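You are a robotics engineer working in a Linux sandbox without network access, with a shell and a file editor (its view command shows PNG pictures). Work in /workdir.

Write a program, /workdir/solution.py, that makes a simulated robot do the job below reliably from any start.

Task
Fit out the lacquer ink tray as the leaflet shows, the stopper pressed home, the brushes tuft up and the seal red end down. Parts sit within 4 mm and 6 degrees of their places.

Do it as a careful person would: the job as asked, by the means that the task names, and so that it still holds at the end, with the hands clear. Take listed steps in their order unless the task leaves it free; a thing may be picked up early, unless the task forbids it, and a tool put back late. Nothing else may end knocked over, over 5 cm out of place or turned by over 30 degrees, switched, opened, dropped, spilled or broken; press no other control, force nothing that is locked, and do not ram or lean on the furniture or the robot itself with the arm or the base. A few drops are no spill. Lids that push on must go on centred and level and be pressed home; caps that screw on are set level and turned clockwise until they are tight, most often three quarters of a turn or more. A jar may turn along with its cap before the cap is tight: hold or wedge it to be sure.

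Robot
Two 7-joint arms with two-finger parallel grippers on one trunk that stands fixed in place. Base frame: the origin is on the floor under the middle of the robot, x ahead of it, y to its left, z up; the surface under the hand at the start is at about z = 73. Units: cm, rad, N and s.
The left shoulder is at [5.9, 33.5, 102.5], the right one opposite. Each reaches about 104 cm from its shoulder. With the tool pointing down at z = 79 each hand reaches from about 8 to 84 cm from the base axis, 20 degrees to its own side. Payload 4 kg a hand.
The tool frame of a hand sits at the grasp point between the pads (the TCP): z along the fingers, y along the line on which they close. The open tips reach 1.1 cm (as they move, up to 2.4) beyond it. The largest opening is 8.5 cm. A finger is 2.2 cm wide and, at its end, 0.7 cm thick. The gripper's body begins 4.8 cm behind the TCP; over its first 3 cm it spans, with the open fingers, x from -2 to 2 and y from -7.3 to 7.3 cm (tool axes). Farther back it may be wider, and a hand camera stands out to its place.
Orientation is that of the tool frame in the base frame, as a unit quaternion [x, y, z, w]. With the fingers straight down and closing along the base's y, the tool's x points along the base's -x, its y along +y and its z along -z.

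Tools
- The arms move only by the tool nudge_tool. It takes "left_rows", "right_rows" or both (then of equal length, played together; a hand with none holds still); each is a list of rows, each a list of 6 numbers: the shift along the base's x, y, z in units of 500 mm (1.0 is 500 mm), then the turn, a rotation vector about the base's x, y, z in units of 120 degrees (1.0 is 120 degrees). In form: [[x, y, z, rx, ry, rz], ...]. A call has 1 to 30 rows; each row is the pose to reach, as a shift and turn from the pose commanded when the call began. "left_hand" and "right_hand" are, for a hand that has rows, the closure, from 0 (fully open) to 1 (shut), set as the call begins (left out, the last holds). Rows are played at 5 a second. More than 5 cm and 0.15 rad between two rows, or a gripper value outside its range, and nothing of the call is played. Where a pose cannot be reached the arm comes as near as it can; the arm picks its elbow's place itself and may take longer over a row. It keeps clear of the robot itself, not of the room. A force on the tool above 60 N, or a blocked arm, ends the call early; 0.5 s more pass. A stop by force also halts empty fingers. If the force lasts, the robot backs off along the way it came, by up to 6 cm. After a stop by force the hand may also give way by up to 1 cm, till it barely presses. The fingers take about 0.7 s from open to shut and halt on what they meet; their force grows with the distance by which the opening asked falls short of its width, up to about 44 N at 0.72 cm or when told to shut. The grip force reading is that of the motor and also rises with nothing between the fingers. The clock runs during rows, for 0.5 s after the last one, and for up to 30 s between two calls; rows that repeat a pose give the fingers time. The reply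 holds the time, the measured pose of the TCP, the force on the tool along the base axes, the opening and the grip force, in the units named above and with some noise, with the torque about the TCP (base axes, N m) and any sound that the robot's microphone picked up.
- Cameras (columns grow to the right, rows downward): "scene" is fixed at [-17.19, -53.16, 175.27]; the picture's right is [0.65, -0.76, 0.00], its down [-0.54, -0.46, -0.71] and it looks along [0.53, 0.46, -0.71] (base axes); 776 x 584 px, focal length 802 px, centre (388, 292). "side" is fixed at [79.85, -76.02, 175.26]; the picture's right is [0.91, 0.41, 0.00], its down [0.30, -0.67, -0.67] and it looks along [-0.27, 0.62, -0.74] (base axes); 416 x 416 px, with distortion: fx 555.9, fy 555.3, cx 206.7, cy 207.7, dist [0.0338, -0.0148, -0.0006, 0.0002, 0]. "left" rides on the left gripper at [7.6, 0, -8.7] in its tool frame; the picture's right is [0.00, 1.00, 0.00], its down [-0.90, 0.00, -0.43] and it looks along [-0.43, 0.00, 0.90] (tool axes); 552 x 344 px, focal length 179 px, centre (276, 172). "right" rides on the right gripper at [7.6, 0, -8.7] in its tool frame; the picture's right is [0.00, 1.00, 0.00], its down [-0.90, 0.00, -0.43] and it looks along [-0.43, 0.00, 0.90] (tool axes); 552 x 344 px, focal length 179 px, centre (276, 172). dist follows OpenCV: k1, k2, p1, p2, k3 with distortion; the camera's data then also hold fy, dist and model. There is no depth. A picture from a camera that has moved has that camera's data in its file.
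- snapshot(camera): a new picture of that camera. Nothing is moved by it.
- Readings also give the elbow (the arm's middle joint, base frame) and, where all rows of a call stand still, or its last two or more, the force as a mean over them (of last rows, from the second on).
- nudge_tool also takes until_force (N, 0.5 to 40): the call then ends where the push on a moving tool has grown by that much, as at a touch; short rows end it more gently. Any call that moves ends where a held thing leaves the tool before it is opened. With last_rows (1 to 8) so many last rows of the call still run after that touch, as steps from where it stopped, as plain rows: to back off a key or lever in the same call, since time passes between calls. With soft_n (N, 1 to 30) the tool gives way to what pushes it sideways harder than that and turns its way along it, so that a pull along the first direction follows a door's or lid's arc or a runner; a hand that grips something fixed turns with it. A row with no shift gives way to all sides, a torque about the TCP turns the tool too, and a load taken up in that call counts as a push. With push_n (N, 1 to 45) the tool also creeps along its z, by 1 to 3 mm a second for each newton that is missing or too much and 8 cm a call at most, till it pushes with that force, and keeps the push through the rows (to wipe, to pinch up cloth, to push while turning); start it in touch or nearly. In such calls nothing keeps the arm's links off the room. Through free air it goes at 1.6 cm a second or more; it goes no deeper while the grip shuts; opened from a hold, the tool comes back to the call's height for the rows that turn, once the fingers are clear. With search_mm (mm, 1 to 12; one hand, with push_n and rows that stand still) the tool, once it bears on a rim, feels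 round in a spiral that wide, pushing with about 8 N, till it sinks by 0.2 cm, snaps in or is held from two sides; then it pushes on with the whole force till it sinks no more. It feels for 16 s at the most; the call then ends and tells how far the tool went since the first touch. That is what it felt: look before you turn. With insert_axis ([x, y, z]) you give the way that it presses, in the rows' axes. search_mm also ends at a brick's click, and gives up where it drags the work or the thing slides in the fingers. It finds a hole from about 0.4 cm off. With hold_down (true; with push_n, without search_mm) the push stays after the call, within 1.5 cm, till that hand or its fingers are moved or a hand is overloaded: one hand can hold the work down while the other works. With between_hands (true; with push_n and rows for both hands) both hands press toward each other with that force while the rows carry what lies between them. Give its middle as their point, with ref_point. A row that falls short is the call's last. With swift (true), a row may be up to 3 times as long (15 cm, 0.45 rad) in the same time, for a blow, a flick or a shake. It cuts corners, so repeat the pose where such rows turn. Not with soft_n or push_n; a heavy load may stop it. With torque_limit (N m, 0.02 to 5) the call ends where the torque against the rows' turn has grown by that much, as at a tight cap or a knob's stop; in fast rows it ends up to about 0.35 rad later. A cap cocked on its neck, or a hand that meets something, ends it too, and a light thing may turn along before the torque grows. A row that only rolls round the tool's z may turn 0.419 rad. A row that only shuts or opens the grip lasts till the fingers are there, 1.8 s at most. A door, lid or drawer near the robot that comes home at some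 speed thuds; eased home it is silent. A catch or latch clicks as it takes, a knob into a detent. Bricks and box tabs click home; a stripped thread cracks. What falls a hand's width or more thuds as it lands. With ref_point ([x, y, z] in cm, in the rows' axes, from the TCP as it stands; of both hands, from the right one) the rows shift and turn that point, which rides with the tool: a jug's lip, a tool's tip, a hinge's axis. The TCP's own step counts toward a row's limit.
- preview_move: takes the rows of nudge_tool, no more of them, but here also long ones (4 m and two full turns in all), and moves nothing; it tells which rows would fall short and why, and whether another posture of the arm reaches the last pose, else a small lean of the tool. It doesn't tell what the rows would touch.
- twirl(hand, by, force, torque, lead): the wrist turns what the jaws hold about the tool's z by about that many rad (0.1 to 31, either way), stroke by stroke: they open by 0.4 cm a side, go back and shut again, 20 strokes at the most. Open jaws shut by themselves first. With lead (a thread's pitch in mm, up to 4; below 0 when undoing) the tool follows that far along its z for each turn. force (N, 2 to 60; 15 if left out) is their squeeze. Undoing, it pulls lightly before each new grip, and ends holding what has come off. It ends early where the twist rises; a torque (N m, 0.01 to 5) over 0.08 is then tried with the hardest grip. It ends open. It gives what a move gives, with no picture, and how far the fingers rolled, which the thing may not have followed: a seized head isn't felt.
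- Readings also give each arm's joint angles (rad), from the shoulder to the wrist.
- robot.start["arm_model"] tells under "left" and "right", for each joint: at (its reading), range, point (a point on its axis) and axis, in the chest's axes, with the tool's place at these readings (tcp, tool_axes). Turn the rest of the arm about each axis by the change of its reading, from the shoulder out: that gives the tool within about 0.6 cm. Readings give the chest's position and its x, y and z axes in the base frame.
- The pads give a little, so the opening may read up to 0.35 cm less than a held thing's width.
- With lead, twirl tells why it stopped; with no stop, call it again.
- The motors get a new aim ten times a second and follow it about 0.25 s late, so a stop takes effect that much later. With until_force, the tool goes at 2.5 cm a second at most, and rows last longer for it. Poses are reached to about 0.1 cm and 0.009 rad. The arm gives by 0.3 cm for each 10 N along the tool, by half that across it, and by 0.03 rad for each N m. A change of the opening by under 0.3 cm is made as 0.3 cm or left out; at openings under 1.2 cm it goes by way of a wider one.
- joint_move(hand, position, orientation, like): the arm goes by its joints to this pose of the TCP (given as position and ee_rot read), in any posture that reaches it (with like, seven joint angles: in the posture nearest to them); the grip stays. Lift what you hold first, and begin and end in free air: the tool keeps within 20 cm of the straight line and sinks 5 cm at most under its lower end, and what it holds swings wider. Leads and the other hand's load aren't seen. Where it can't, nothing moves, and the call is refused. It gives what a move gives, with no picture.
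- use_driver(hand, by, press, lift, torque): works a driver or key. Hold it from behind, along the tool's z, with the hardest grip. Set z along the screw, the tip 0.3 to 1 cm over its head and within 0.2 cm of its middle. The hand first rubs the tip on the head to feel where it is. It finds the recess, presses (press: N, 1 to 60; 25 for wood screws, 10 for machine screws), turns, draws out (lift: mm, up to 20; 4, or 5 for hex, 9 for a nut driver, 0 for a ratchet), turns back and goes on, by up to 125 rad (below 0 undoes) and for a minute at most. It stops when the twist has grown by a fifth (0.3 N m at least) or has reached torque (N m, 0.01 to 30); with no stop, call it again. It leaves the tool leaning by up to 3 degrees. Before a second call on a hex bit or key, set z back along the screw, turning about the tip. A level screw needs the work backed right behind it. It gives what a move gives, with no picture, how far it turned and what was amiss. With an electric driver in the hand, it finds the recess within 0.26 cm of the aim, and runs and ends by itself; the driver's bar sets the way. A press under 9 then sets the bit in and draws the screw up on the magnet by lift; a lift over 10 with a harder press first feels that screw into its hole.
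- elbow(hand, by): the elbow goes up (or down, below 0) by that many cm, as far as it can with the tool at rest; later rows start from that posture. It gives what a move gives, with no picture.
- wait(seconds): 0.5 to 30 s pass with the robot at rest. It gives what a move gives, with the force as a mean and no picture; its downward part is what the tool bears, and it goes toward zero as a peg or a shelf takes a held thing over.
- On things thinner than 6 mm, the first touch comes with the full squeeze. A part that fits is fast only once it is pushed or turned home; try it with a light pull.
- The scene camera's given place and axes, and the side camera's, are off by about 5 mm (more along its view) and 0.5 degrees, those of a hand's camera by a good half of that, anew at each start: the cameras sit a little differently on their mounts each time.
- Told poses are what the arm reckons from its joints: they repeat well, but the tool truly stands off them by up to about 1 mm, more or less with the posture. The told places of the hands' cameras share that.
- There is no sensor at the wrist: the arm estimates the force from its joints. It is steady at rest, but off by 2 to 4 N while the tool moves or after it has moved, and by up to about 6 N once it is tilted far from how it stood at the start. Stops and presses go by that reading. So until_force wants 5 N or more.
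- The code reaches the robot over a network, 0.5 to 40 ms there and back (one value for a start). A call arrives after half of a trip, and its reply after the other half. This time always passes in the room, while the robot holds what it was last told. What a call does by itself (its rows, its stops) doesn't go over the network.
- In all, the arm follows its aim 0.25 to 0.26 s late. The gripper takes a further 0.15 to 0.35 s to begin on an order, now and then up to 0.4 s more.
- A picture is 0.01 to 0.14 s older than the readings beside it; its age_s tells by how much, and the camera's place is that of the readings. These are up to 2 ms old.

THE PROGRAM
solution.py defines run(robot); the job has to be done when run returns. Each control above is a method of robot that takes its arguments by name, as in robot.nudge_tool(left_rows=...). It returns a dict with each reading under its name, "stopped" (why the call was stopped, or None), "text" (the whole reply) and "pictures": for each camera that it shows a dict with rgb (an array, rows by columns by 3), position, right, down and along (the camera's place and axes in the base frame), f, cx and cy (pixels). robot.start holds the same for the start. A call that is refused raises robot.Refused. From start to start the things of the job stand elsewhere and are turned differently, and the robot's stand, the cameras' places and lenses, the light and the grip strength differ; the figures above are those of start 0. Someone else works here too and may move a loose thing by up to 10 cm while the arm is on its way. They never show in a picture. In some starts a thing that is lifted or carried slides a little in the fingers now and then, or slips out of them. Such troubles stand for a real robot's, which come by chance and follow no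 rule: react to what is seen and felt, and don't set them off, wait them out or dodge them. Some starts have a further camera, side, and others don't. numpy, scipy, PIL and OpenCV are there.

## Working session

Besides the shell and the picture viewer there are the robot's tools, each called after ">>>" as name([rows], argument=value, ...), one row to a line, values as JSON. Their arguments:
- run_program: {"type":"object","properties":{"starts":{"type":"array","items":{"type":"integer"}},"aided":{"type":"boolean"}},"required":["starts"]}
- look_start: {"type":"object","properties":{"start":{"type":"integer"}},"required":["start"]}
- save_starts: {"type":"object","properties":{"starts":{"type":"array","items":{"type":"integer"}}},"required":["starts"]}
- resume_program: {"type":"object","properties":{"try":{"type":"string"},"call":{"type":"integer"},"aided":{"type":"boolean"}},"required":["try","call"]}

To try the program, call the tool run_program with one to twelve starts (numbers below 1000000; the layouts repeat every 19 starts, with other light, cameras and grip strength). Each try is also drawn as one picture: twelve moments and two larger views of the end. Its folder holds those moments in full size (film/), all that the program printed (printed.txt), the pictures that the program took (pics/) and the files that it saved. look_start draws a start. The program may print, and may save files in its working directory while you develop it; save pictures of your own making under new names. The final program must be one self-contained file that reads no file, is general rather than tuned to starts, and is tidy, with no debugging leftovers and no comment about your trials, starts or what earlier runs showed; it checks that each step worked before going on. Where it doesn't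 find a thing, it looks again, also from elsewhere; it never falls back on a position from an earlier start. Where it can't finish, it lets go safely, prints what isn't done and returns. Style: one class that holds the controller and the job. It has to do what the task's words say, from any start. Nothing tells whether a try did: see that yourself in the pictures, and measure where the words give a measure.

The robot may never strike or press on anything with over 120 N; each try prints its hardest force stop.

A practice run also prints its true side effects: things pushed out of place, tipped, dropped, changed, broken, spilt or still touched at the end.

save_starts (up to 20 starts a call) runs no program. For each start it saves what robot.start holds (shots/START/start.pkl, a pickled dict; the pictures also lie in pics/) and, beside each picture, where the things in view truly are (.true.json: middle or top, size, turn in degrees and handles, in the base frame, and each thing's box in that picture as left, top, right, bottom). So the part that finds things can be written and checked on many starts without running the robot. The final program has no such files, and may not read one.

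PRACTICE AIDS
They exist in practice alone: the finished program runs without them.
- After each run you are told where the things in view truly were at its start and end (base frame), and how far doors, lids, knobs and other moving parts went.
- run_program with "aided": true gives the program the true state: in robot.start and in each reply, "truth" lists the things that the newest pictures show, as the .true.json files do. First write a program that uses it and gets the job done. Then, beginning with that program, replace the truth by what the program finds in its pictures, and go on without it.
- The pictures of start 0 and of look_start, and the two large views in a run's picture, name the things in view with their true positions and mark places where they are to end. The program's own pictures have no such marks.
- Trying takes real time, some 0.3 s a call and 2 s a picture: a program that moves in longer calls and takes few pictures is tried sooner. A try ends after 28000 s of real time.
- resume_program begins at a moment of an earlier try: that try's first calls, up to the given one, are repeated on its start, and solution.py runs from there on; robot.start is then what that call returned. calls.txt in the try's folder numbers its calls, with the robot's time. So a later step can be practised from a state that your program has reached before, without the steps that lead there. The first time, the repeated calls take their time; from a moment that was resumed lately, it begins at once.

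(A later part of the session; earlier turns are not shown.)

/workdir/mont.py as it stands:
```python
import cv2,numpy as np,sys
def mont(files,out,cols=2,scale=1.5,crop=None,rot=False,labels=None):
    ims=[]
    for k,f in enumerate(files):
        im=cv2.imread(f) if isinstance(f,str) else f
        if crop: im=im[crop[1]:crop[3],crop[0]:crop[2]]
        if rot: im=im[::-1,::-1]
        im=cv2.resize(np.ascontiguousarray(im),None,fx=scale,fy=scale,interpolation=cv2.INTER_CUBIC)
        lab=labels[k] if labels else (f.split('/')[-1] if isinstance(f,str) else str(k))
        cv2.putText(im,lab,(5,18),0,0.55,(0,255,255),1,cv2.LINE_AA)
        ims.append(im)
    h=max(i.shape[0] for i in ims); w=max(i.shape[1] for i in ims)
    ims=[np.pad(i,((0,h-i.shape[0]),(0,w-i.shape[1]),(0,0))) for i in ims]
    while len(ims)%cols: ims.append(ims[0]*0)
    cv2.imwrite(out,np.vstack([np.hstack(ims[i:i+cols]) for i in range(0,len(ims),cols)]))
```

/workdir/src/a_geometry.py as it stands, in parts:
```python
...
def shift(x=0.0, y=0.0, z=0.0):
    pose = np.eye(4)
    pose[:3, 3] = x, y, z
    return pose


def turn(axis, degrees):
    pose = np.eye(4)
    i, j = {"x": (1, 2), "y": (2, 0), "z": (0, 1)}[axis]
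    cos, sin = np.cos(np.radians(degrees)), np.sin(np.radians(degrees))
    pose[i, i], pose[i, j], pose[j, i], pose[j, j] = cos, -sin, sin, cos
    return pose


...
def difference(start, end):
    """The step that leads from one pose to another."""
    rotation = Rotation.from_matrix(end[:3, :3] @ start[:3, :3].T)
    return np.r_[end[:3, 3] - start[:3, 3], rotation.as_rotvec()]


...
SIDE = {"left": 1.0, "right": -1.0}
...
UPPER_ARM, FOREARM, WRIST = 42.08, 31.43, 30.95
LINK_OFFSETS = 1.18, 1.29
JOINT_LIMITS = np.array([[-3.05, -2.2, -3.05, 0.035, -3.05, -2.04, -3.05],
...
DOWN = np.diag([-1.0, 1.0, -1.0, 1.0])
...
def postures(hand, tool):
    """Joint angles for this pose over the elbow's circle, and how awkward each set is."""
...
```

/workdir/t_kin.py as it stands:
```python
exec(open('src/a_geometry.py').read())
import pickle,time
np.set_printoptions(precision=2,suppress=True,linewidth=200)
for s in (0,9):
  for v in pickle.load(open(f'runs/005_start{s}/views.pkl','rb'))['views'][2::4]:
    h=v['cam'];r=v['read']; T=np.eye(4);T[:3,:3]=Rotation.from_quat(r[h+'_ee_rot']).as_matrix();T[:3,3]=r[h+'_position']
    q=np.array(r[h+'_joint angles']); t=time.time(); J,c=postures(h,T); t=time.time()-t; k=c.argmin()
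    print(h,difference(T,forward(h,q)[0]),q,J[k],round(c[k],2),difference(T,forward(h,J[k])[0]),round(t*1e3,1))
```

```bash
cd /workdir && cat solution.py | tail -80; python3 -c "
import pickle
s=pickle.load(open('shots/0/start.pkl','rb'))
print(s.keys())
import json
print(json.dumps(s['arm_model'],indent=0)[:4000].replace('\n',' '))
"; cat shots/0/pics/*scene*.true.json | head -c 5000
```

```text
import numpy as np, pickle, cv2
from scipy.spatial.transform import Rotation as Rot

def down(yaw, pitch=0.0, roll=0.0):
    base = Rot.from_matrix(np.diag([-1.,1,-1]))
    return Rot.from_euler('z',yaw,degrees=True)*Rot.from_euler('y',-pitch,degrees=True)*Rot.from_euler('x',roll,degrees=True)*base

class B:
    def __init__(s, robot):
        s.r=robot; s.last=robot.start; s.views=[]
    def pose(s,h): return np.array(s.last[h+'_position'],float),Rot.from_quat(s.last[h+'_ee_rot'])
    def go(s,h,p,R=None,quiet=False,**kw):
        p0,R0=s.pose(h); p=np.array(p,float); R=R0 if R is None else R
        rv=(R*R0.inv()).as_rotvec()
        n=int(max(1,np.ceil(np.linalg.norm(p-p0)/4),np.ceil(np.linalg.norm(rv)/0.14)))
        rows=[[*((p-p0)*k/n/50),*(rv*k/n/np.radians(120))] for k in range(1,n+1)]
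        rows+= [rows[-1]]*2
        s.last=s.r.nudge_tool(**{h+'_rows':[[float(v) for v in r] for r in rows]},**kw)
        p1,R1=s.pose(h)
        if not quiet: print(h,p,np.round(p1-p,2),np.round((R1*R.inv()).as_rotvec(),3),s.last['stopped'],s.last[h+'_joint angles'],s.last[h+'_finger_gap'])
        return s.last
    def snap(s,cam,tag=''):
        r=s.r.snapshot(camera=cam)
        s.views.append(dict(cam=cam,tag=tag,pic=r['pictures'][cam],truth=r.get('truth'),read={k:v for k,v in s.last.items() if k not in('pictures','truth','text')}))
        return r
    def save(s):
        pickle.dump(dict(views=s.views,start=s.r.start),open('views.pkl','wb'))
def reach(h,p,R):
    S=np.array([6,33.3 if h=='left' else -33.3,102.5]); p=np.array(p,float)
    while np.linalg.norm(p-31*R.as_matrix()[:,2]-S)>70:
        d=(S-p)*[1,1,0]; p+=d/np.linalg.norm(d)*0.5
    return p
def run(robot):
    b=B(robot)
    tr={t['name']:t for t in robot.start['truth']}
    T=np.array(tr['ink kit board']['centre'])*[1,1,0]-[4,0,0]
    for h,o,s in (('left','right',1),('right','left',-1)):
        b.go(o,[32,-s*45,104],down(0),quiet=True)
        for dx,dy,z,pit in ((0,28,98,0),(15,28,98,0),(15,12,98,0),(0,10,98,0)):
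            R=down(0,pit); b.go(h,reach(h,T+[dx,s*dy,z],R),R,quiet=True); b.snap(h,'survey')
        for p,R in (([3,0,85],down(0)),([0,s*3,85],down(s*90)),([-3,0,86],down(s*170)),([0,s*3,84],down(s*80,-20)),([-2,0,83],down(0,20))):
            b.go(h,reach(h,T+p,R),R); b.snap(h,'cal')
        b.go(h,reach(h,T+[0,0,100],down(0)),down(0),quiet=True)
    b.save()
dict_keys(['stopped', 'text', 't', 'left_position', 'left_ee_rot', 'left_force', 'left_ft_torque', 'left_finger_gap', 'left_finger_force', 'left_joint angles', 'left_elbow', 'right_position', 'right_ee_rot', 'right_force', 'right_ft_torque', 'right_finger_gap', 'right_finger_force', 'right_joint angles', 'right_elbow', 'chest position', 'chest axes', 'pictures', 'arm_model'])
{ "left": { "at": [ -0.17261, 0.5791, -0.85521, 1.40063, 0.43616, 1.35699, 2.44835 ], "range": [ [ -3.05433, 3.05433 ], [ -2.19911, 2.19911 ], [ -3.05433, 3.05433 ], [ 0.03491, 2.53073 ], [ -3.05433, 3.05433 ], [ -2.04204, 2.04204 ], [ -3.05433, 3.05433 ] ], "point": [ [ 6.0, 33.0, -12.84 ], [ 5.91, 33.53, 0.0 ], [ 17.14, 36.14, 17.61 ], [ 28.16, 37.63, 35.48 ], [ 43.51, 24.15, 31.32 ], [ 51.47, 17.53, 29.07 ], [ 51.46, 17.51, 12.33 ] ], "axis": [ [ 0.0, 0.0, -1.0 ], [ -0.1718, 0.9851, 0.0 ], [ 0.5391, 0.094, 0.837 ], [ 0.5095, 0.7549, -0.413 ], [ 0.7522, -0.6238, -0.2122 ], [ 0.6383, 0.7698, -0.0002 ], [ -0.0001, -0.0002, -1.0 ] ], "slides": [ false, false, false, false, false, false, false ], "tcp": [ 51.46, 17.51, -1.88 ], "tool_axes": [ [ -1.0, -0.001, 0.0001 ], [ -0.001, 1.0, -0.0002 ], [ -0.0001, -0.0002, -1.0 ] ] }, "right": { "at": [ -0.60039, 0.60964, -1.25716, 1.59994, 0.58957, 1.36834, 2.41379 ], "range": [ [ -3.05433, 3.05433 ], [ -2.19911, 2.19911 ], [ -3.05433, 3.05433 ], [ 0.03491, 2.53073 ], [ -3.05433, 3.05433 ], [ -2.04204,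 2.04204 ], [ -3.05433, 3.05433 ] ], "point": [ [ 6.0, -33.0, -12.84 ], [ 5.7, -33.44, 0.0 ], [ 15.28, -40.77, 17.25 ], [ 24.92, -47.14, 34.84 ], [ 39.87, -33.12, 31.01 ], [ 47.62, -26.21, 28.89 ], [ 47.61, -26.2, 12.14 ] ], "axis": [ [ 0.0, 0.0, 1.0 ], [ 0.5649, 0.8251, 0.0 ], [ -0.4724, 0.3235, -0.8199 ], [ -0.4691, 0.6952, 0.5446 ], [ -0.732, -0.6511, 0.2005 ], [ -0.6646, 0.7472, -0.0001 ], [ -0.0005, -0.0003, 1.0 ] ], "slides": [ false, false, false, false, false, false, false ], "tcp": [ 47.62, -26.19, -2.06 ], "tool_axes": [ [ -1.0, 0.0008, -0.0005 ], [ 0.0008, 1.0, 0.0003 ], [ 0.0005, 0.0003, -1.0 ] ] } }
{"time_s": 0.0, "things": [{"name": "short divider", "centre": [65.0, 7.0, 74.6], "size": [12.8, 0.6, 1.4], "yaw": -90.0, "tilt": 0, "foot_top_z": [73.9, 75.3], "box": [404, 263, 463, 303]}, {"name": "long divider", "centre": [69.0, 7.0, 74.6], "size": [18.0, 0.6, 1.4], "yaw": -90.0, "tilt": 0, "foot_top_z": [73.9, 75.3], "box": [407, 246, 488, 297]}, {"name": "purple inkstone", "centre": [42.8, 23.3, 75.1], "size": [5.6, 10.6, 2.5], "yaw": 104.0, "tilt": 0, "foot_top_z": [73.9, 76.4], "box": [249, 277, 309, 337]}, {"name": "ink stick rest", "centre": [54.9, 26.5, 75.1], "size": [5.6, 10.6, 2.4], "yaw": -26.0, "tilt": 0, "foot_top_z": [73.9, 76.3], "box": [291, 235, 340, 289]}, {"name": "vermilion ink stick", "centre": [68.5, 27.2, 74.6], "size": [2.2, 8.4, 1.5], "yaw": -150.0, "tilt": 0, "foot_top_z": [73.9, 75.4], "box": [339, 216, 384, 234]}, {"name": "copper water dropper", "centre": [60.9, 38.8, 75.6], "size": [5.2, 5.0, 3.5], "yaw": 118.0, "tilt": 0, "foot_top_z": [73.9, 77.4], "box": [277, 205, 305, 229]}, {"name": "seal paste pot", "centre": [47.0, -19.0, 75.1], "size": [5.2, 5.2, 2.5], "yaw": 77.0, "tilt": 0, "foot_top_z": [73.9, 76.4], "box": [476, 403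, 512, 441]}, {"name": "blue porcelain lid", "centre": [71.9, -19.2, 74.9], "size": [5.2, 5.2, 2.6], "yaw": -88.0, "tilt": 23, "foot_top_z": [72.7, 77.2], "box": [564, 322, 593, 343]}, {"name": "walnut brush stand", "centre": [50.0, -8.0, 75.7], "size": [3.8, 17.0, 3.6], "yaw": -90.0, "tilt": 0, "foot_top_z": [73.9, 77.5], "box": [405, 328, 490, 417]}, {"name": "bamboo writing brush", "centre": [65.0, -10.0, 83.8], "size": [1.3, 1.3, 19.1], "yaw": -90.0, "tilt": 0, "foot_top_z": [74.3, 93.4], "box": [510, 268, 521, 322]}, {"name": "black writing brush", "centre": [65.0, -16.0, 83.0], "size": [1.1, 1.1, 17.4], "yaw": -90.0, "tilt": 0, "foot_top_z": [74.3, 91.7], "box": [541, 302, 554, 339]}, {"name": "red writing brush", "centre": [65.0, -22.0, 82.1], "size": [0.9, 0.9, 15.7], "yaw": -90.0, "tilt": 0, "foot_top_z": [74.3, 90.0], "box": [573, 313, 589, 357]}, {"name": "green stone seal", "centre": [57.2, -21.2, 77.0], "size": [1.6, 1.6, 6.2], "yaw": -158.0, "tilt": 0, "foot_top_z": [73.9, 80.1], "box": [536, 364, 553, 398]}, {"name": "brass stopper", "centre": [69.3, 38.1, 74.6], "size": [1.5, 1.5, 2.4], "yaw": 3.0, "tilt": 94, "foot_top_z": [73.7, 75.6], "box": [318, 194, 328, 204]}, {"name": "lacquer ink tray", "centre": [51.0, 7.0, 74.9], "size": [18.6, 19.0, 2.0], "yaw": -90.0, "tilt": 0, "foot_top_z": [73.9, 75.9], "box": [303, 268, 460, 392]}, {"name": "ink kit board", "centre": [55.0, 7.0, 75.0], "size": [66.0, 32.0, 4.1], "yaw": -90.0, "tilt": 0, "foot_top_z": [73.0, 77.1], "box": [201, 198, 612, 473]}]}
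```

```bash
cd /workdir && sed -i 's/LINK_OFFSETS = 1.18, 1.29/LINK_OFFSETS = 1.18, -1.29/' src/a_geometry.py && python3 t_kin.py
```

```text
left [-0.04  0.09 -0.05  0.    0.    0.  ] [-0.02  0.9  -0.73  0.83  0.55  1.56  2.65] [ 0.    0.88 -0.64  0.83  0.48  1.54  2.68] 0.02 [-0.  0. -0.  0.  0.  0.] 1.1
left [ 0.06  0.02 -0.02 -0.   -0.   -0.  ] [ 0.59  0.63  0.06  1.61 -0.04  0.9  -0.34] [ 0.23  0.7  -0.53  1.6   0.41  0.96 -0.73] 0.0 [-0.  0. -0.  0.  0.  0.] 0.6
right [ 0.04 -0.05 -0.04  0.    0.   -0.  ] [-0.14  0.98 -1.06  0.85  0.81  1.63  2.56] [-0.07  0.89 -0.75  0.86  0.56  1.55  2.67] 0.02 [-0. -0. -0.  0.  0.  0.] 0.6
right [ 0.   -0.05  0.05 -0.    0.    0.  ] [ 0.36  0.93 -0.7   1.24  0.6   1.18  0.49] [ 0.47  0.87 -0.45  1.24  0.38  1.11  0.63] 0.0 [-0. -0. -0.  0. -0. -0.] 0.6
left [-0.03 -0.05  0.06 -0.   -0.   -0.  ] [ 0.23  0.96 -0.56  0.62  0.46  1.64  2.59] [ 0.27  0.94 -0.4   0.62  0.33  1.62  2.64] 0.0 [-0.  0. -0.  0.  0. -0.] 0.9
left [ 0.04  0.09  0.    0.   -0.   -0.  ] [ 0.81  0.75  0.19  1.37 -0.14  1.04 -0.43] [ 0.46  0.81 -0.48  1.36  0.39  1.08 -0.82] 0.0 [-0.  0. -0.  0. -0. -0.] 0.7
right [ 0.02 -0.01  0.08  0.   -0.   -0.  ] [-0.36  1.01 -1.24  0.92  0.94  1.67  2.64] [-0.33  0.95 -1.05  0.93  0.78  1.6   2.7 ] 0.1 [-0.  0. -0. -0.  0. -0.] 0.6
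right [ 0.06 -0.07 -0.01  0.   -0.    0.  ] [ 0.08  0.88 -0.85  1.48  0.71  1.11  0.5 ] [ 0.25  0.77 -0.5   1.49  0.41  1.    0.71] 0.0 [-0. -0. -0. -0.  0. -0.] 0.6
```

```bash
cd /workdir && python3 -c "
from mont import mont
mont(['runs/003_start1/l_%02d.png'%i if __import__('os').path.exists('runs/003_start1/l_%02d.png'%i) else 'runs/003_start1/l_%d.png'%i for i in (10,11,12,13,14,15)],'v/a.png',2,1.6)
"; ls runs/003_start1 | head -80
```

```text
calls.txt
film
film.png
l_0.pkl
l_0.png
l_1.pkl
l_1.png
l_10.pkl
l_10.png
l_11.pkl
l_11.png
l_12.pkl
l_12.png
l_13.pkl
l_13.png
l_14.pkl
l_14.png
l_15.pkl
l_15.png
l_16.pkl
l_16.png
l_17.pkl
l_17.png
l_18.pkl
l_18.png
l_19.pkl
l_19.png
l_2.pkl
l_2.png
l_20.pkl
l_20.png
l_21.pkl
l_21.png
l_22.pkl
l_22.png
l_23.pkl
l_23.png
l_24.pkl
l_24.png
l_3.pkl
l_3.png
l_4.pkl
l_4.png
l_5.pkl
l_5.png
l_6.pkl
l_6.png
l_7.pkl
l_7.png
l_8.pkl
l_8.png
l_9.pkl
l_9.png
l_all.pkl
l_all.png
pics
printed.txt
solution.py
```

View /workdir/start0/pics/000_scene.png

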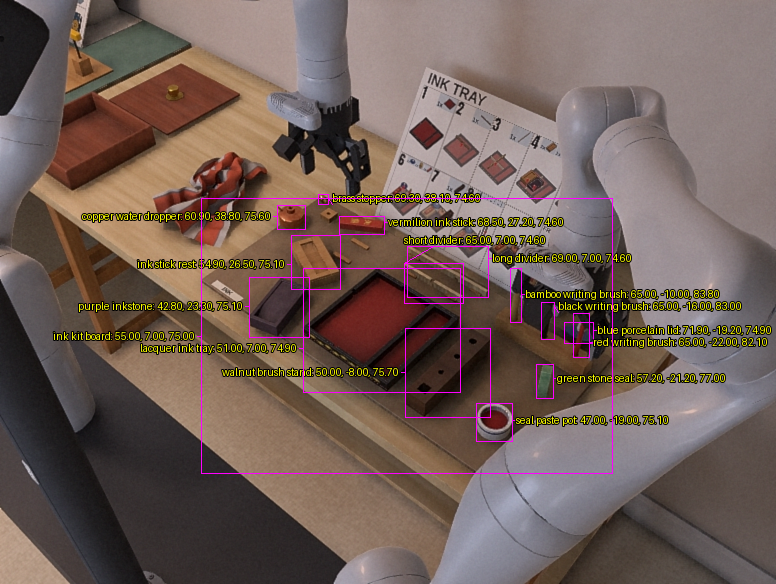

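View /workdir/v/a.png

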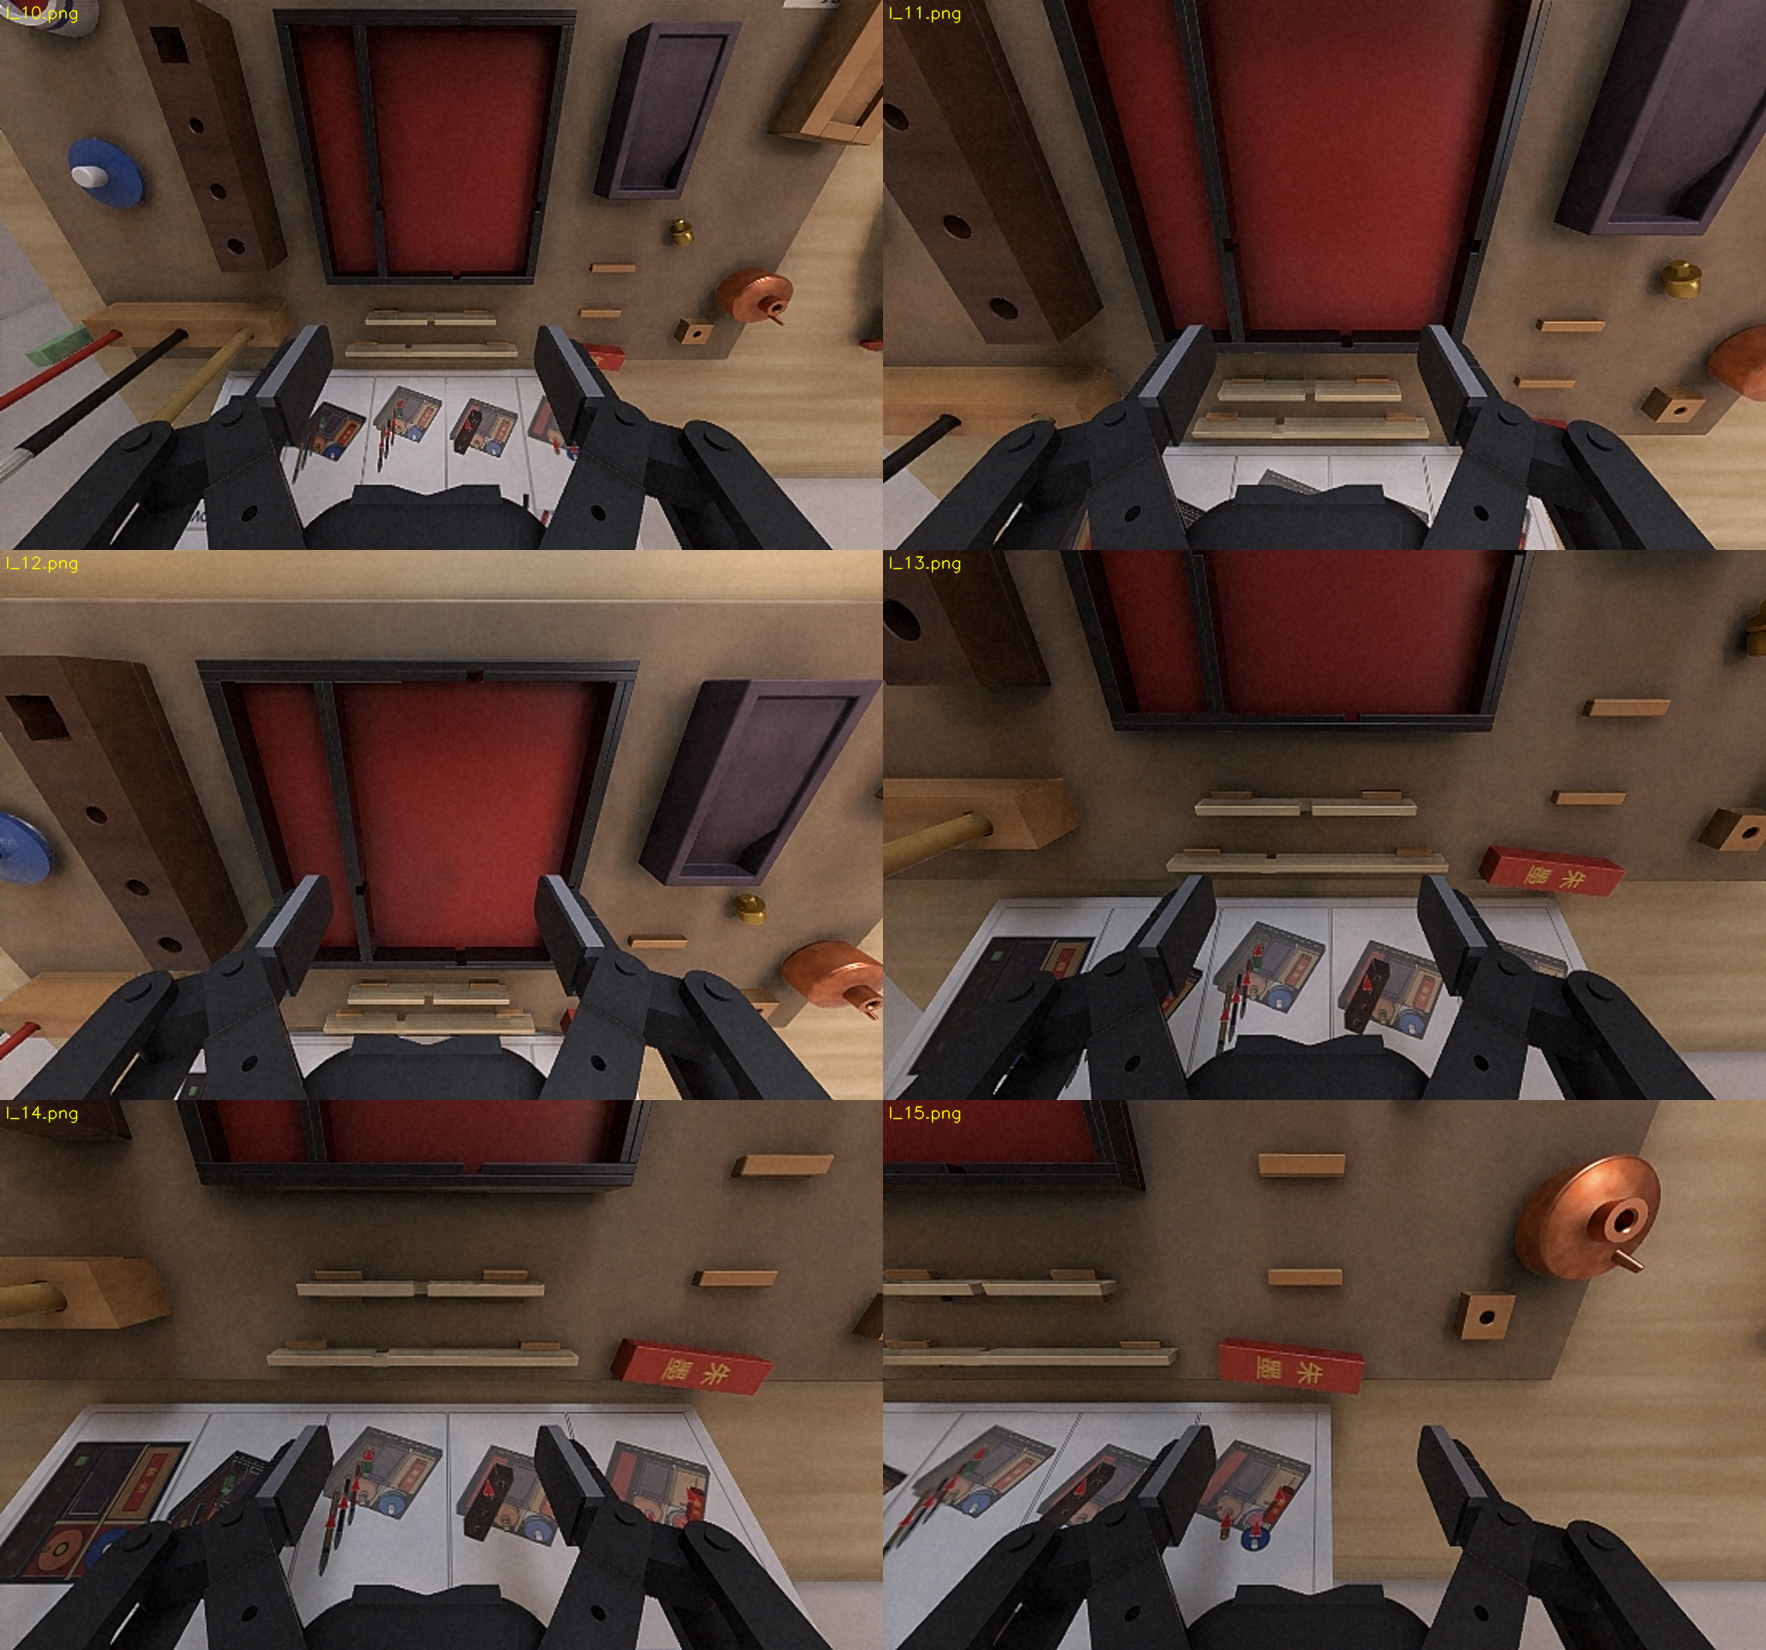

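```bash
cd /workdir && python3 -c "
from mont import mont
mont(['runs/003_start1/l_%d.png'%i for i in range(16,25)],'v/b.png',3,1.2)
"; ls v
```

```text
a.png
b.png
c.png
m0.png
m1.png
m2.png
```

View /workdir/v/b.png

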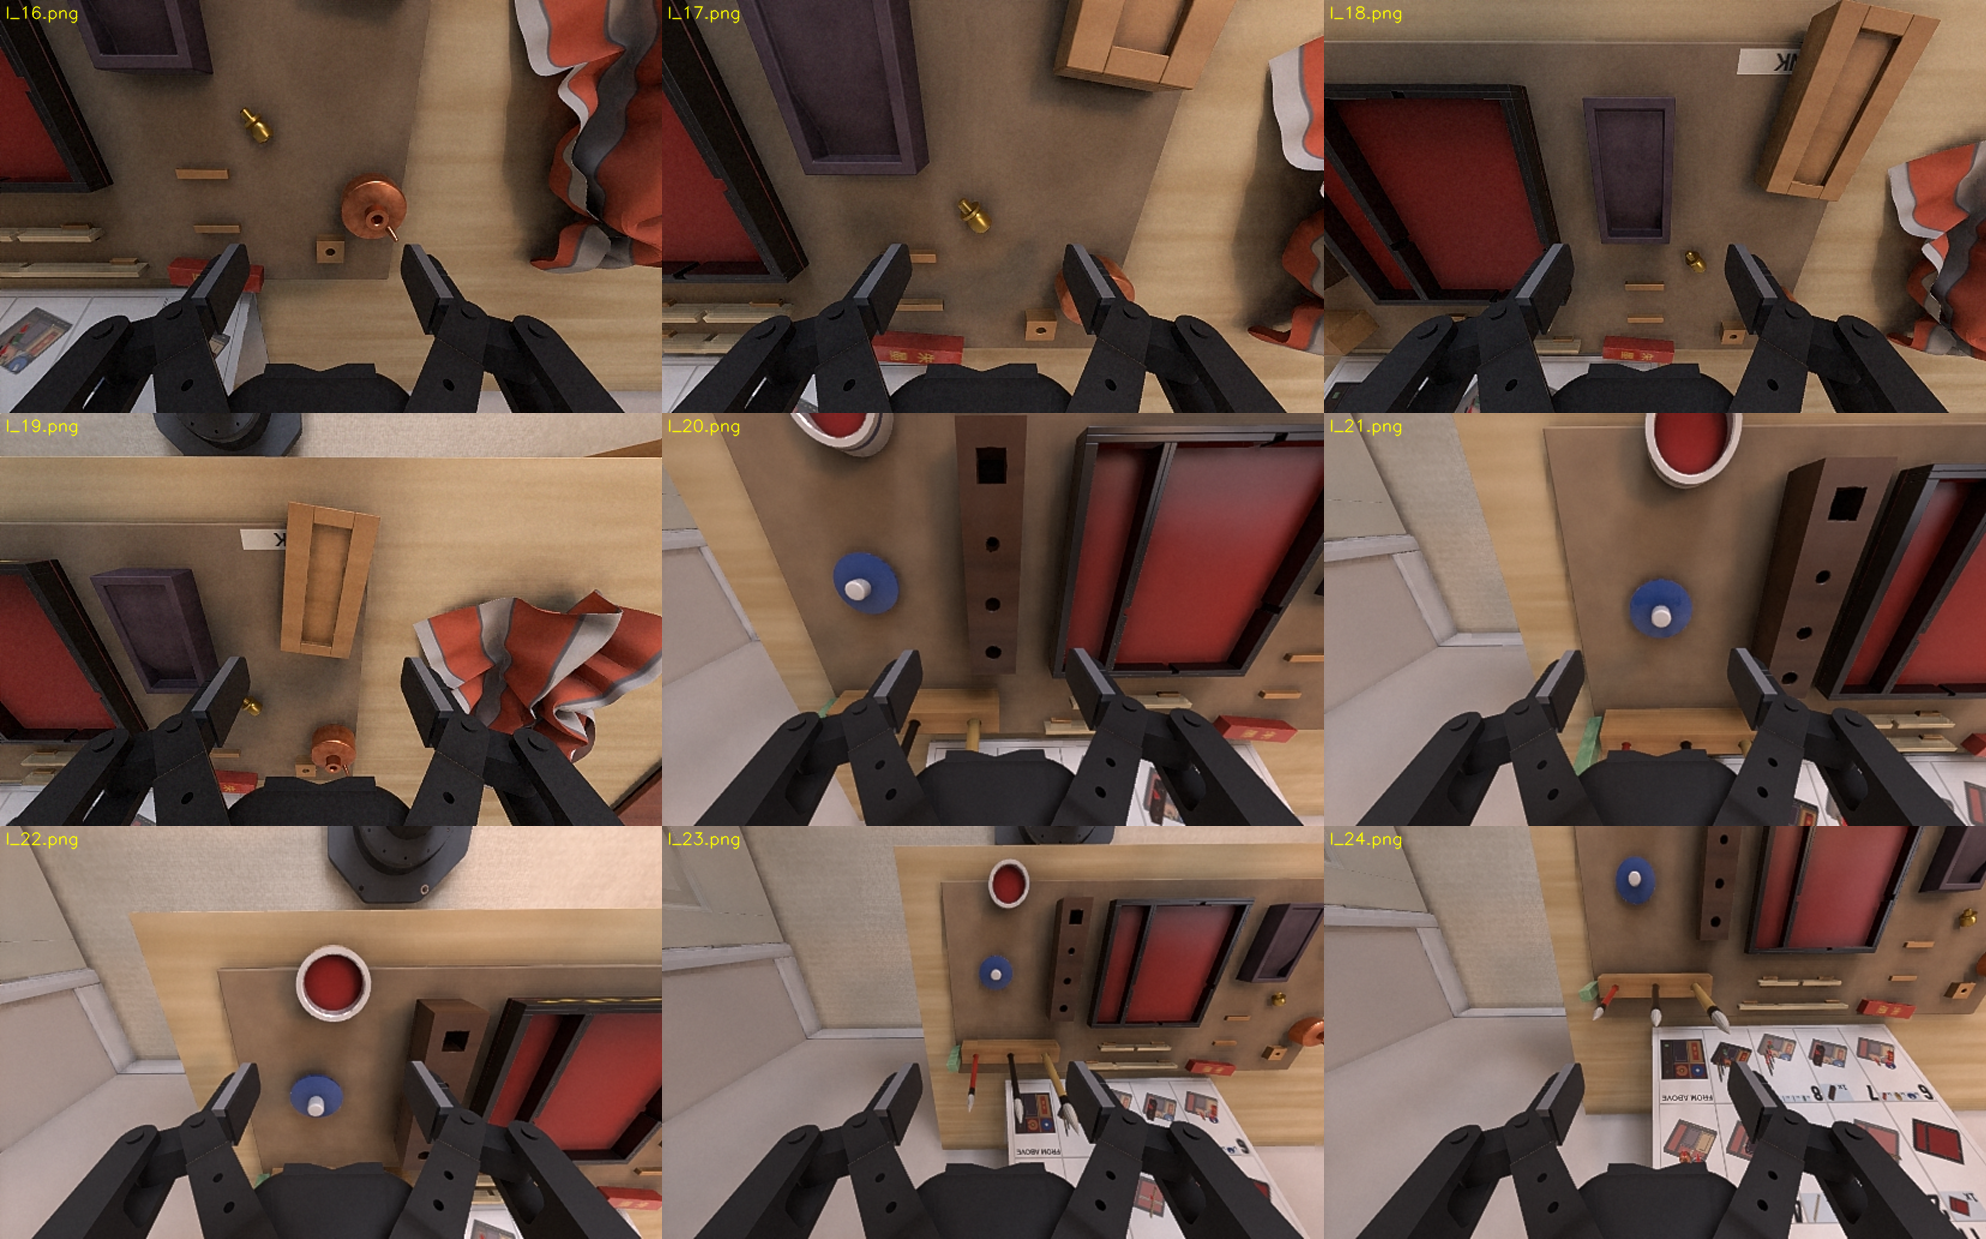

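```bash
cd /workdir && cat > truth.py <<'EOF'
import json,glob,numpy as np
SHORT={'short divider':'short','long divider':'long','purple inkstone':'stone','ink stick rest':'rest','vermilion ink stick':'stick','copper water dropper':'dropper','seal paste pot':'pot','blue porcelain lid':'lid','walnut brush stand':'stand','bamboo writing brush':'bamboo','black writing brush':'black','red writing brush':'red','green stone seal':'seal','brass stopper':'stopper','lacquer ink tray':'tray','ink kit board':'board'}
def load(s):
    out={}
    for f in sorted(glob.glob(f'/workdir/shots/{s}/pics/*.true.json')):
        for t in json.load(open(f))['things']:
            out[SHORT.get(t['name'],t['name'])]=t
    return out
if __name__=='__main__':
    for s in range(19):
        T=load(s); c=np.array(T['tray']['centre']) if 'tray' in T else np.array(T['board']['centre'])-[4,0,0]
        print(s,c[:2],' '.join('%s(%.0f,%.0f,%d%s)'%(n[:5],*(np.array(t['centre'])-c)[:2],t['yaw'],'/%d'%t['tilt'] if t['tilt']>2 else '') for n,t in T.items() if n not in('tray','board','bamboo','black','red')))
EOF
python3 truth.py
```

```text
0 [51.  7.] short(14,0,-90) long(18,0,-90) stone(-8,16,104) rest(4,20,-26) stick(18,20,-150) dropp(10,32,118) pot(-4,-26,77) lid(21,-26,-88/23) stand(-1,-15,-90) seal(6,-28,-158) stopp(18,31,3/94)
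1 [46.  2.] short(14,0,-90) long(18,0,-90) stone(-4,16,-90) rest(-8,30,82) stick(19,16,-7) dropp(11,30,42) pot(-11,-24,76) lid(0,-26,115) stand(-1,-15,-90) seal(14,-33,11) stopp(5,22,105/94)
2 [46.  2.] short(14,0,-90) long(12,4,-92) stone(-0,15,-73) rest(-5,30,22) stick(15,20,163/11) dropp(6,28,-176) pot(1,-22,-6) lid(-5,-31,-32) stand(-1,-15,-90) seal(20,-14,-179) stopp(17,31,105/94)
3 [ 46. -13.] short(12,6,-81) long(18,0,-90) stone(-4,16,-90) rest(-1,25,-74) stick(9,29,-11) dropp(22,27,46/16) pot(21,-29,147/16) lid(-9,-34,-8/21) stand(1,-28,-178) seal(10,-13,-89) stopp(8,21,50/94)
4 [41. -8.] short(14,0,-90) long(19,-8,93) stone(-4,16,-90) rest(-6,28,-32) stick(13,20,-71/19) dropp(9,30,-13) pot(7,-32,82) lid(-3,-32,-95) stand(-1,-15,-90) seal(-8,-21,-131) stopp(9,12,145/94) ink t(32,0,-91)
5 [56.  2.] short(21,24,-1/7) long(18,0,-90) stone(-0,18,-75) rest(-9,30,-137) stick(2,31,160) dropp(10,27,71) pot(3,-34,147/20) lid(5,-20,-138) stand(0,-13,-90) seal(18,-32,112) stopp(14,-0,-47/94)
6 [51.  2.] short(14,0,-90) long(18,0,-90) stone(-4,16,-90) rest(-5,31,23) stick(10,13,-69/4) dropp(7,32,-124) pot(-10,-27,81) lid(0,-31,-99) stand(1,-14,-100) seal(21,-34,136) stopp(12,21,-34/94)
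7 [61. -8.] short(6,-21,-4) long(18,0,-90) stone(-8,18,-75) rest(-10,30,39) stick(13,16,-23/13) dropp(4,14,156) pot(7,-32,107) lid(-10,-32,140) stand(-1,-15,-90) seal(-4,-26,12) stopp(2,24,-62/94)
8 [61. -8.] short(14,0,-90) long(18,0,-90) stone(-4,16,-90) rest(-7,28,-68) stick(16,21,121/7) dropp(10,30,77) pot(5,-33,78/24) lid(-6,-22,-156) stand(-1,-15,-90) seal(-10,-31,-55) stopp(12,14,58/94)
9 [51. -3.] short(14,0,-90) long(18,0,-90) stone(-11,16,-174) rest(-10,30,-169) stick(2,16,23) dropp(7,29,-173) pot(20,-32,42) lid(4,-31,26) stand(-4,-18,64) seal(-2,-30,-9) stopp(-1,27,-26/94)
10 [46.  2.] short(12,4,91) long(18,0,-90) stone(-8,14,-85) rest(-3,31,26) stick(7,26,-40) dropp(-13,28,6/22) pot(-11,-31,-178) lid(5,-34,87/17) stand(-1,-15,-90) seal(12,-26,4) stopp(-16,21,-122/94)
11 [41. -3.] short(14,0,-90) long(18,0,-90) stone(-4,16,-90) rest(-2,29,-48) stick(10,21,93) dropp(17,32,98) pot(-5,-22,83) lid(4,-25,136) stand(-1,-15,-90) seal(-12,-30,79) stopp(20,17,5/94)
12 [46.  2.] short(19,-24,-98) long(18,0,-90) stone(-10,20,95) rest(-5,31,-66) stick(6,18,-19) dropp(-0,14,-9) pot(-8,-27,150) lid(1,-32,-178) stand(-3,-14,-80) seal(18,-12,-82) stopp(12,15,-170/94)
13 [56. -3.] short(14,0,-90) long(18,0,-90) stone(-9,18,93) rest(-6,27,78) stick(13,18,64/8) dropp(7,31,-110) pot(8,-34,171/19) lid(-12,-25,-81) stand(-6,-14,94) seal(6,-13,-80) stopp(23,33,-55/94)
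14 [46.  2.] short(14,0,-90) long(18,0,-90) stone(-4,16,-90) rest(-4,26,-90) stick(-15,27,-7/90) dropp(10,21,54) pot(-8,-34,-101/15) lid(3,-32,-169) stand(-4,-22,-120) seal(18,-30,158) stopp(21,32,9/107)
15 [56.  7.] short(14,0,-90) long(18,0,-90) stone(-7,16,11) rest(-9,27,85) stick(20,29,-27/21) dropp(11,29,76) pot(9,-22,85) lid(-4,-32,2) stand(-1,-15,-90) seal(-13,-19,126) stopp(9,20,152/94)
16 [51.  2.] short(10,-18,-87) long(18,0,-90) stone(-9,16,-75) rest(-6,29,148) stick(14,14,-37/29) dropp(6,29,-90) pot(-8,-22,-90) lid(3,-30,138) stand(-1,-15,-90) seal(15,-37,179/90) stopp(4,11,-132/94)
17 [ 46. -13.] short(19,17,-73) long(19,-8,-87) stone(-4,16,-90) rest(-4,26,-90) stick(8,19,-111/15) dropp(8,27,-90) pot(-13,-26,73/16) lid(-5,-24,-78) stand(1,-15,77) seal(-1,-35,-6) stopp(13,24,-8/94)
18 [56.  2.] short(14,0,-90) long(18,0,-90) stone(-10,18,91) rest(-6,28,-72) stick(11,20,118/5) dropp(11,28,-46) pot(-3,-29,106) lid(6,-28,10) stand(-1,-15,-90) seal(-11,-28,1) stopp(-12,13,-157/94)
```

```bash
cd /workdir && cat > exp_base.py <<'EOF'
import pickle
SHORT={'short divider':'short','long divider':'long','purple inkstone':'stone','ink stick rest':'rest','vermilion ink stick':'stick','copper water dropper':'dropper','seal paste pot':'pot','blue porcelain lid':'lid','walnut brush stand':'stand','bamboo writing brush':'bamboo','black writing brush':'black','red writing brush':'red','green stone seal':'seal','brass stopper':'stopper','lacquer ink tray':'tray','ink kit board':'board'}
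np.set_printoptions(precision=2,suppress=True,linewidth=200)
def tipz(gap): return 1.1+np.sqrt(5.71**2-(gap/2-0.49)**2)-4.3
class X:
    def __init__(s,robot):
        s.r=robot; s.last=robot.start; s.views=[]; s.tr={}; s.log=open('log.txt','w'); s.take(robot.start)
        s.aim={h:s.tool(h) for h in SIDE}
    def p(s,*a): print(*a,file=s.log,flush=True)
    def take(s,r):
        for t in r.get('truth') or []: s.tr[SHORT.get(t['name'],t['name'])]=t
        if 'left_position' in r: s.last=r
        return r
    def tool(s,h):
        T=shift(*s.last[h+'_position']); T[:3,:3]=Rotation.from_quat(s.last[h+'_ee_rot']).as_matrix(); return T
    def rep(s,what,h,T):
        d=difference(T,s.tool(h))
        s.p(what,h,'t',s.last['t'],T[:3,3],'err',d[:3],np.round(d[3:]*1000),'F',s.last[h+'_force'],'gap',s.last[h+'_finger_gap'],s.last[h+'_finger_force'],s.last['stopped'])
    def jump(s,h,T):
        J,c=postures(h,T); q=J[c.argmin()]
        try:
            s.take(s.r.joint_move(hand=h,position=T[:3,3].tolist(),orientation=Rotation.from_matrix(T[:3,:3]).as_quat().tolist(),like=q.tolist()))
        except s.r.Refused as e:
            s.p('REFUSED',e,c.min()); return False
        s.aim[h]=T.copy(); s.rep('jump',h,T); s.p('   q',q,np.array(s.last[h+'_joint angles']),round(c.min(),2)); return True
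    def move(s,h,T,step=2.0,gap=None,hold=1,**kw):
        d=difference(s.aim[h],T)
        n=int(min(28,max(1,np.ceil(np.linalg.norm(d[:3])/step),np.ceil(np.linalg.norm(d[3:])/0.12))))
        rows=[(d*min(k,n)/n/([50]*3+[np.radians(120)]*3)).tolist() for k in range(1,n+1+hold)]
        if gap is not None: kw[h+'_hand']=float(np.clip(1-gap/8.52,0,1))
        s.take(s.r.nudge_tool(**{h+'_rows':rows},**kw)); s.rep('move',h,T)
        s.aim[h]=s.tool(h) if s.last['stopped'] or np.linalg.norm(difference(T,s.tool(h))[:3])>0.6 else T.copy()
        return s.last
    def grip(s,h,gap): return s.move(h,s.aim[h],gap=gap,hold=4)
    def snap(s,cam,tag=''):
        r=s.take(s.r.snapshot(camera=cam))
        s.views.append(dict(cam=cam,tag=tag,pic=r['pictures'][cam],truth=r.get('truth'),read={k:v for k,v in s.last.items() if k not in('pictures','truth','text')}))
    def save(s):
        pickle.dump(dict(views=s.views,start=s.r.start),open('views.pkl','wb'))
def top(x,y,z,yaw,pitch=0): return shift(x,y,z)@turn('z',yaw)@turn('y',-pitch)@DOWN
def best(h,cands): return min(cands,key=lambda T:postures(h,T)[1].min())
EOF
cat > exp1.py <<'EOF'
def run(robot):
    x=X(robot)
    try: go(x)
    finally: x.save()
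def go(x):
    for cam in ('left','right'): x.snap(cam)
    tr=dict(x.tr); x.p(list(tr))
    jobs={'left':[('short',0.6,0.9,90,3),('long',0.6,0.9,90,3),('stopper',1.2,1.1,0,0),('dropper',1.8,0.7,0,0),('rest',5.6,0.8,0,0),('stone',5.6,0.8,0,0)],
          'right':[('lid',1.2,0.9,0,0),('pot',5.2,0.8,0,0),('stand',3.8,1.0,0,0),('black',0.9,6.0,0,0)]}
    for h,o in (('left','right'),('right','left')):
        s=SIDE[h]
        V=shift(40,-s*1.0,94)@turn('z',s*90)@np.array([[0,0,1,0],[0,-1,0,0],[1,0,0,0],[0,0,0,1.]])
        x.jump(o,top(35,-s*35,104,-s*60))
        x.jump(h,top(35,s*35,104,s*60))
        x.jump(o,shift(0,-s*14,0)@V)
        for name,w,depth,dy,off in jobs[h]:
            if name not in tr: x.p('missing',name); continue
            t=tr[name]; c=t['centre']; z=t['foot_top_z'][1]-depth+tipz(w); yaw=t['yaw']+90-dy
            if name=='stopper': z=74.1+tipz(w); yaw=-30+90-45+10
            if name=='black': yaw=90
            G=best(h,[top(c[0],c[1],z,yaw+k) for k in (0,180)])
            x.p('==',name,t)
            x.grip(h,min(w+1.8,8.5))
            if not x.jump(h,shift(0,0,max(100,z+10)-z)@G): continue
            x.move(h,shift(0,0,4)@G,4); x.snap(h,name+'_pre'); x.move(h,G,1,until_force=8.0); x.grip(h,0); G=x.aim[h]
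            x.move(h,shift(0,0,max(100,z+10)-z)@G,3); x.snap(h,name+'_held')
            hz=101.6+(z-t['foot_top_z'][0])-1.0
            x.jump(h,top(40,0,hz,s*90)); x.move(o,V,4)
            x.snap(o,name+'_0')
            if name=='black':
                x.move(o,shift(0,-s*3,0)@V); x.move(h,top(40,0,hz-6,s*90)); x.snap(o,name+'_mid'); x.move(h,top(40,0,hz,s*90))
            x.move(o,shift(0,-s*1,-5)@V); x.snap(o,name+'_under')
            x.move(o,shift(0,-s*14,0)@V,4)
            x.move(h,top(40,0,hz,s*180)); x.move(o,shift(0,-s*(6 if name in('long','stand','short','rest','stone') else 0),0)@V,4); x.snap(o,name+'_90')
            x.move(o,shift(0,-s*14,0)@V,4)
            x.jump(h,shift(0,0,max(100,z+10)-z)@G); x.move(h,shift(0,0,4)@G,4); x.move(h,shift(0,0,-0.5)@G,0.5,until_force=6.0); x.p(x.last['text']); x.grip(h,min(w+1.8,8.5))
            x.move(h,shift(0,0,max(100,z+10)-z)@G,4)
EOF
cat src/a_geometry.py exp_base.py exp1.py > solution.py
```

```text
(no output)
```

>>> run_program(starts=[1], aided=true)

```text
start 1: the program ran to its end; ended at 508 s after 242 calls; force stops 0; side effects: none; picture: runs/006_start1/film.png
truly, at the start (base frame, cm): short divider middle [60.0, 2.0, 74.6], turned -90.0 degrees; long divider middle [64.0, 2.0, 74.6], turned -90.0 degrees; purple inkstone middle [42.5, 18.5, 75.1], turned -90.0 degrees; ink stick rest middle [38.4, 31.5, 75.1], turned 82.0 degrees; vermilion ink stick middle [64.6, 18.1, 74.6], turned -7.0 degrees; copper water dropper middle [57.0, 32.4, 75.6], turned 42.0 degrees; seal paste pot middle [34.9, -21.8, 75.1], turned 76.0 degrees; blue porcelain lid middle [46.3, -23.5, 75.2], turned 115.0 degrees; walnut brush stand middle [45.0, -13.0, 75.7], turned -90.0 degrees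; bamboo writing brush middle [60.0, -15.0, 83.8], turned -90.0 degrees; black writing brush middle [60.0, -21.0, 83.0], turned -90.0 degrees; red writing brush middle [60.0, -27.0, 82.1], turned -90.0 degrees; green stone seal middle [60.4, -30.7, 77.0], turned 11.0 degrees; brass stopper middle [50.9, 23.8, 74.6], turned 105.0 degrees; lacquer ink tray middle [46.0, 2.0, 74.9], turned -90.0 degrees; ink kit board middle [50.0, 2.0, 75.0], turned -90.0 degrees
truly, at the end (base frame, cm): short divider middle [60.0, 2.0, 74.6], turned -90.0 degrees; long divider middle [64.0, 1.9, 74.6], turned -90.0 degrees; purple inkstone middle [45.6, 18.5, 75.1], turned -90.0 degrees; ink stick rest middle [38.5, 31.5, 75.1], turned 82.0 degrees; vermilion ink stick middle [64.6, 18.1, 74.6], turned -7.0 degrees; copper water dropper middle [57.0, 32.4, 75.6], turned 42.0 degrees; seal paste pot middle [34.9, -21.8, 75.1], turned 75.0 degrees; blue porcelain lid middle [46.3, -23.4, 75.2], turned 115.0 degrees; walnut brush stand middle [45.1, -13.0, 75.7], turned -90.0 degrees; bamboo writing brush middle [60.0, -15.0, 83.8], turned -90.0 degrees; black writing brush middle [59.9, -21.0, 83.0], turned -90.0 degrees; red writing brush middle [60.0, -27.0, 82.1], turned -90.0 degrees; green stone seal middle [60.4, -30.7, 77.0], turned 11.0 degrees; brass stopper middle [50.9, 23.9, 74.6], turned 94.0 degrees; lacquer ink tray middle [46.0, 2.0, 74.9], turned -90.0 degrees; ink kit board middle [50.0, 2.0, 75.0], turned -90.0 degrees
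```

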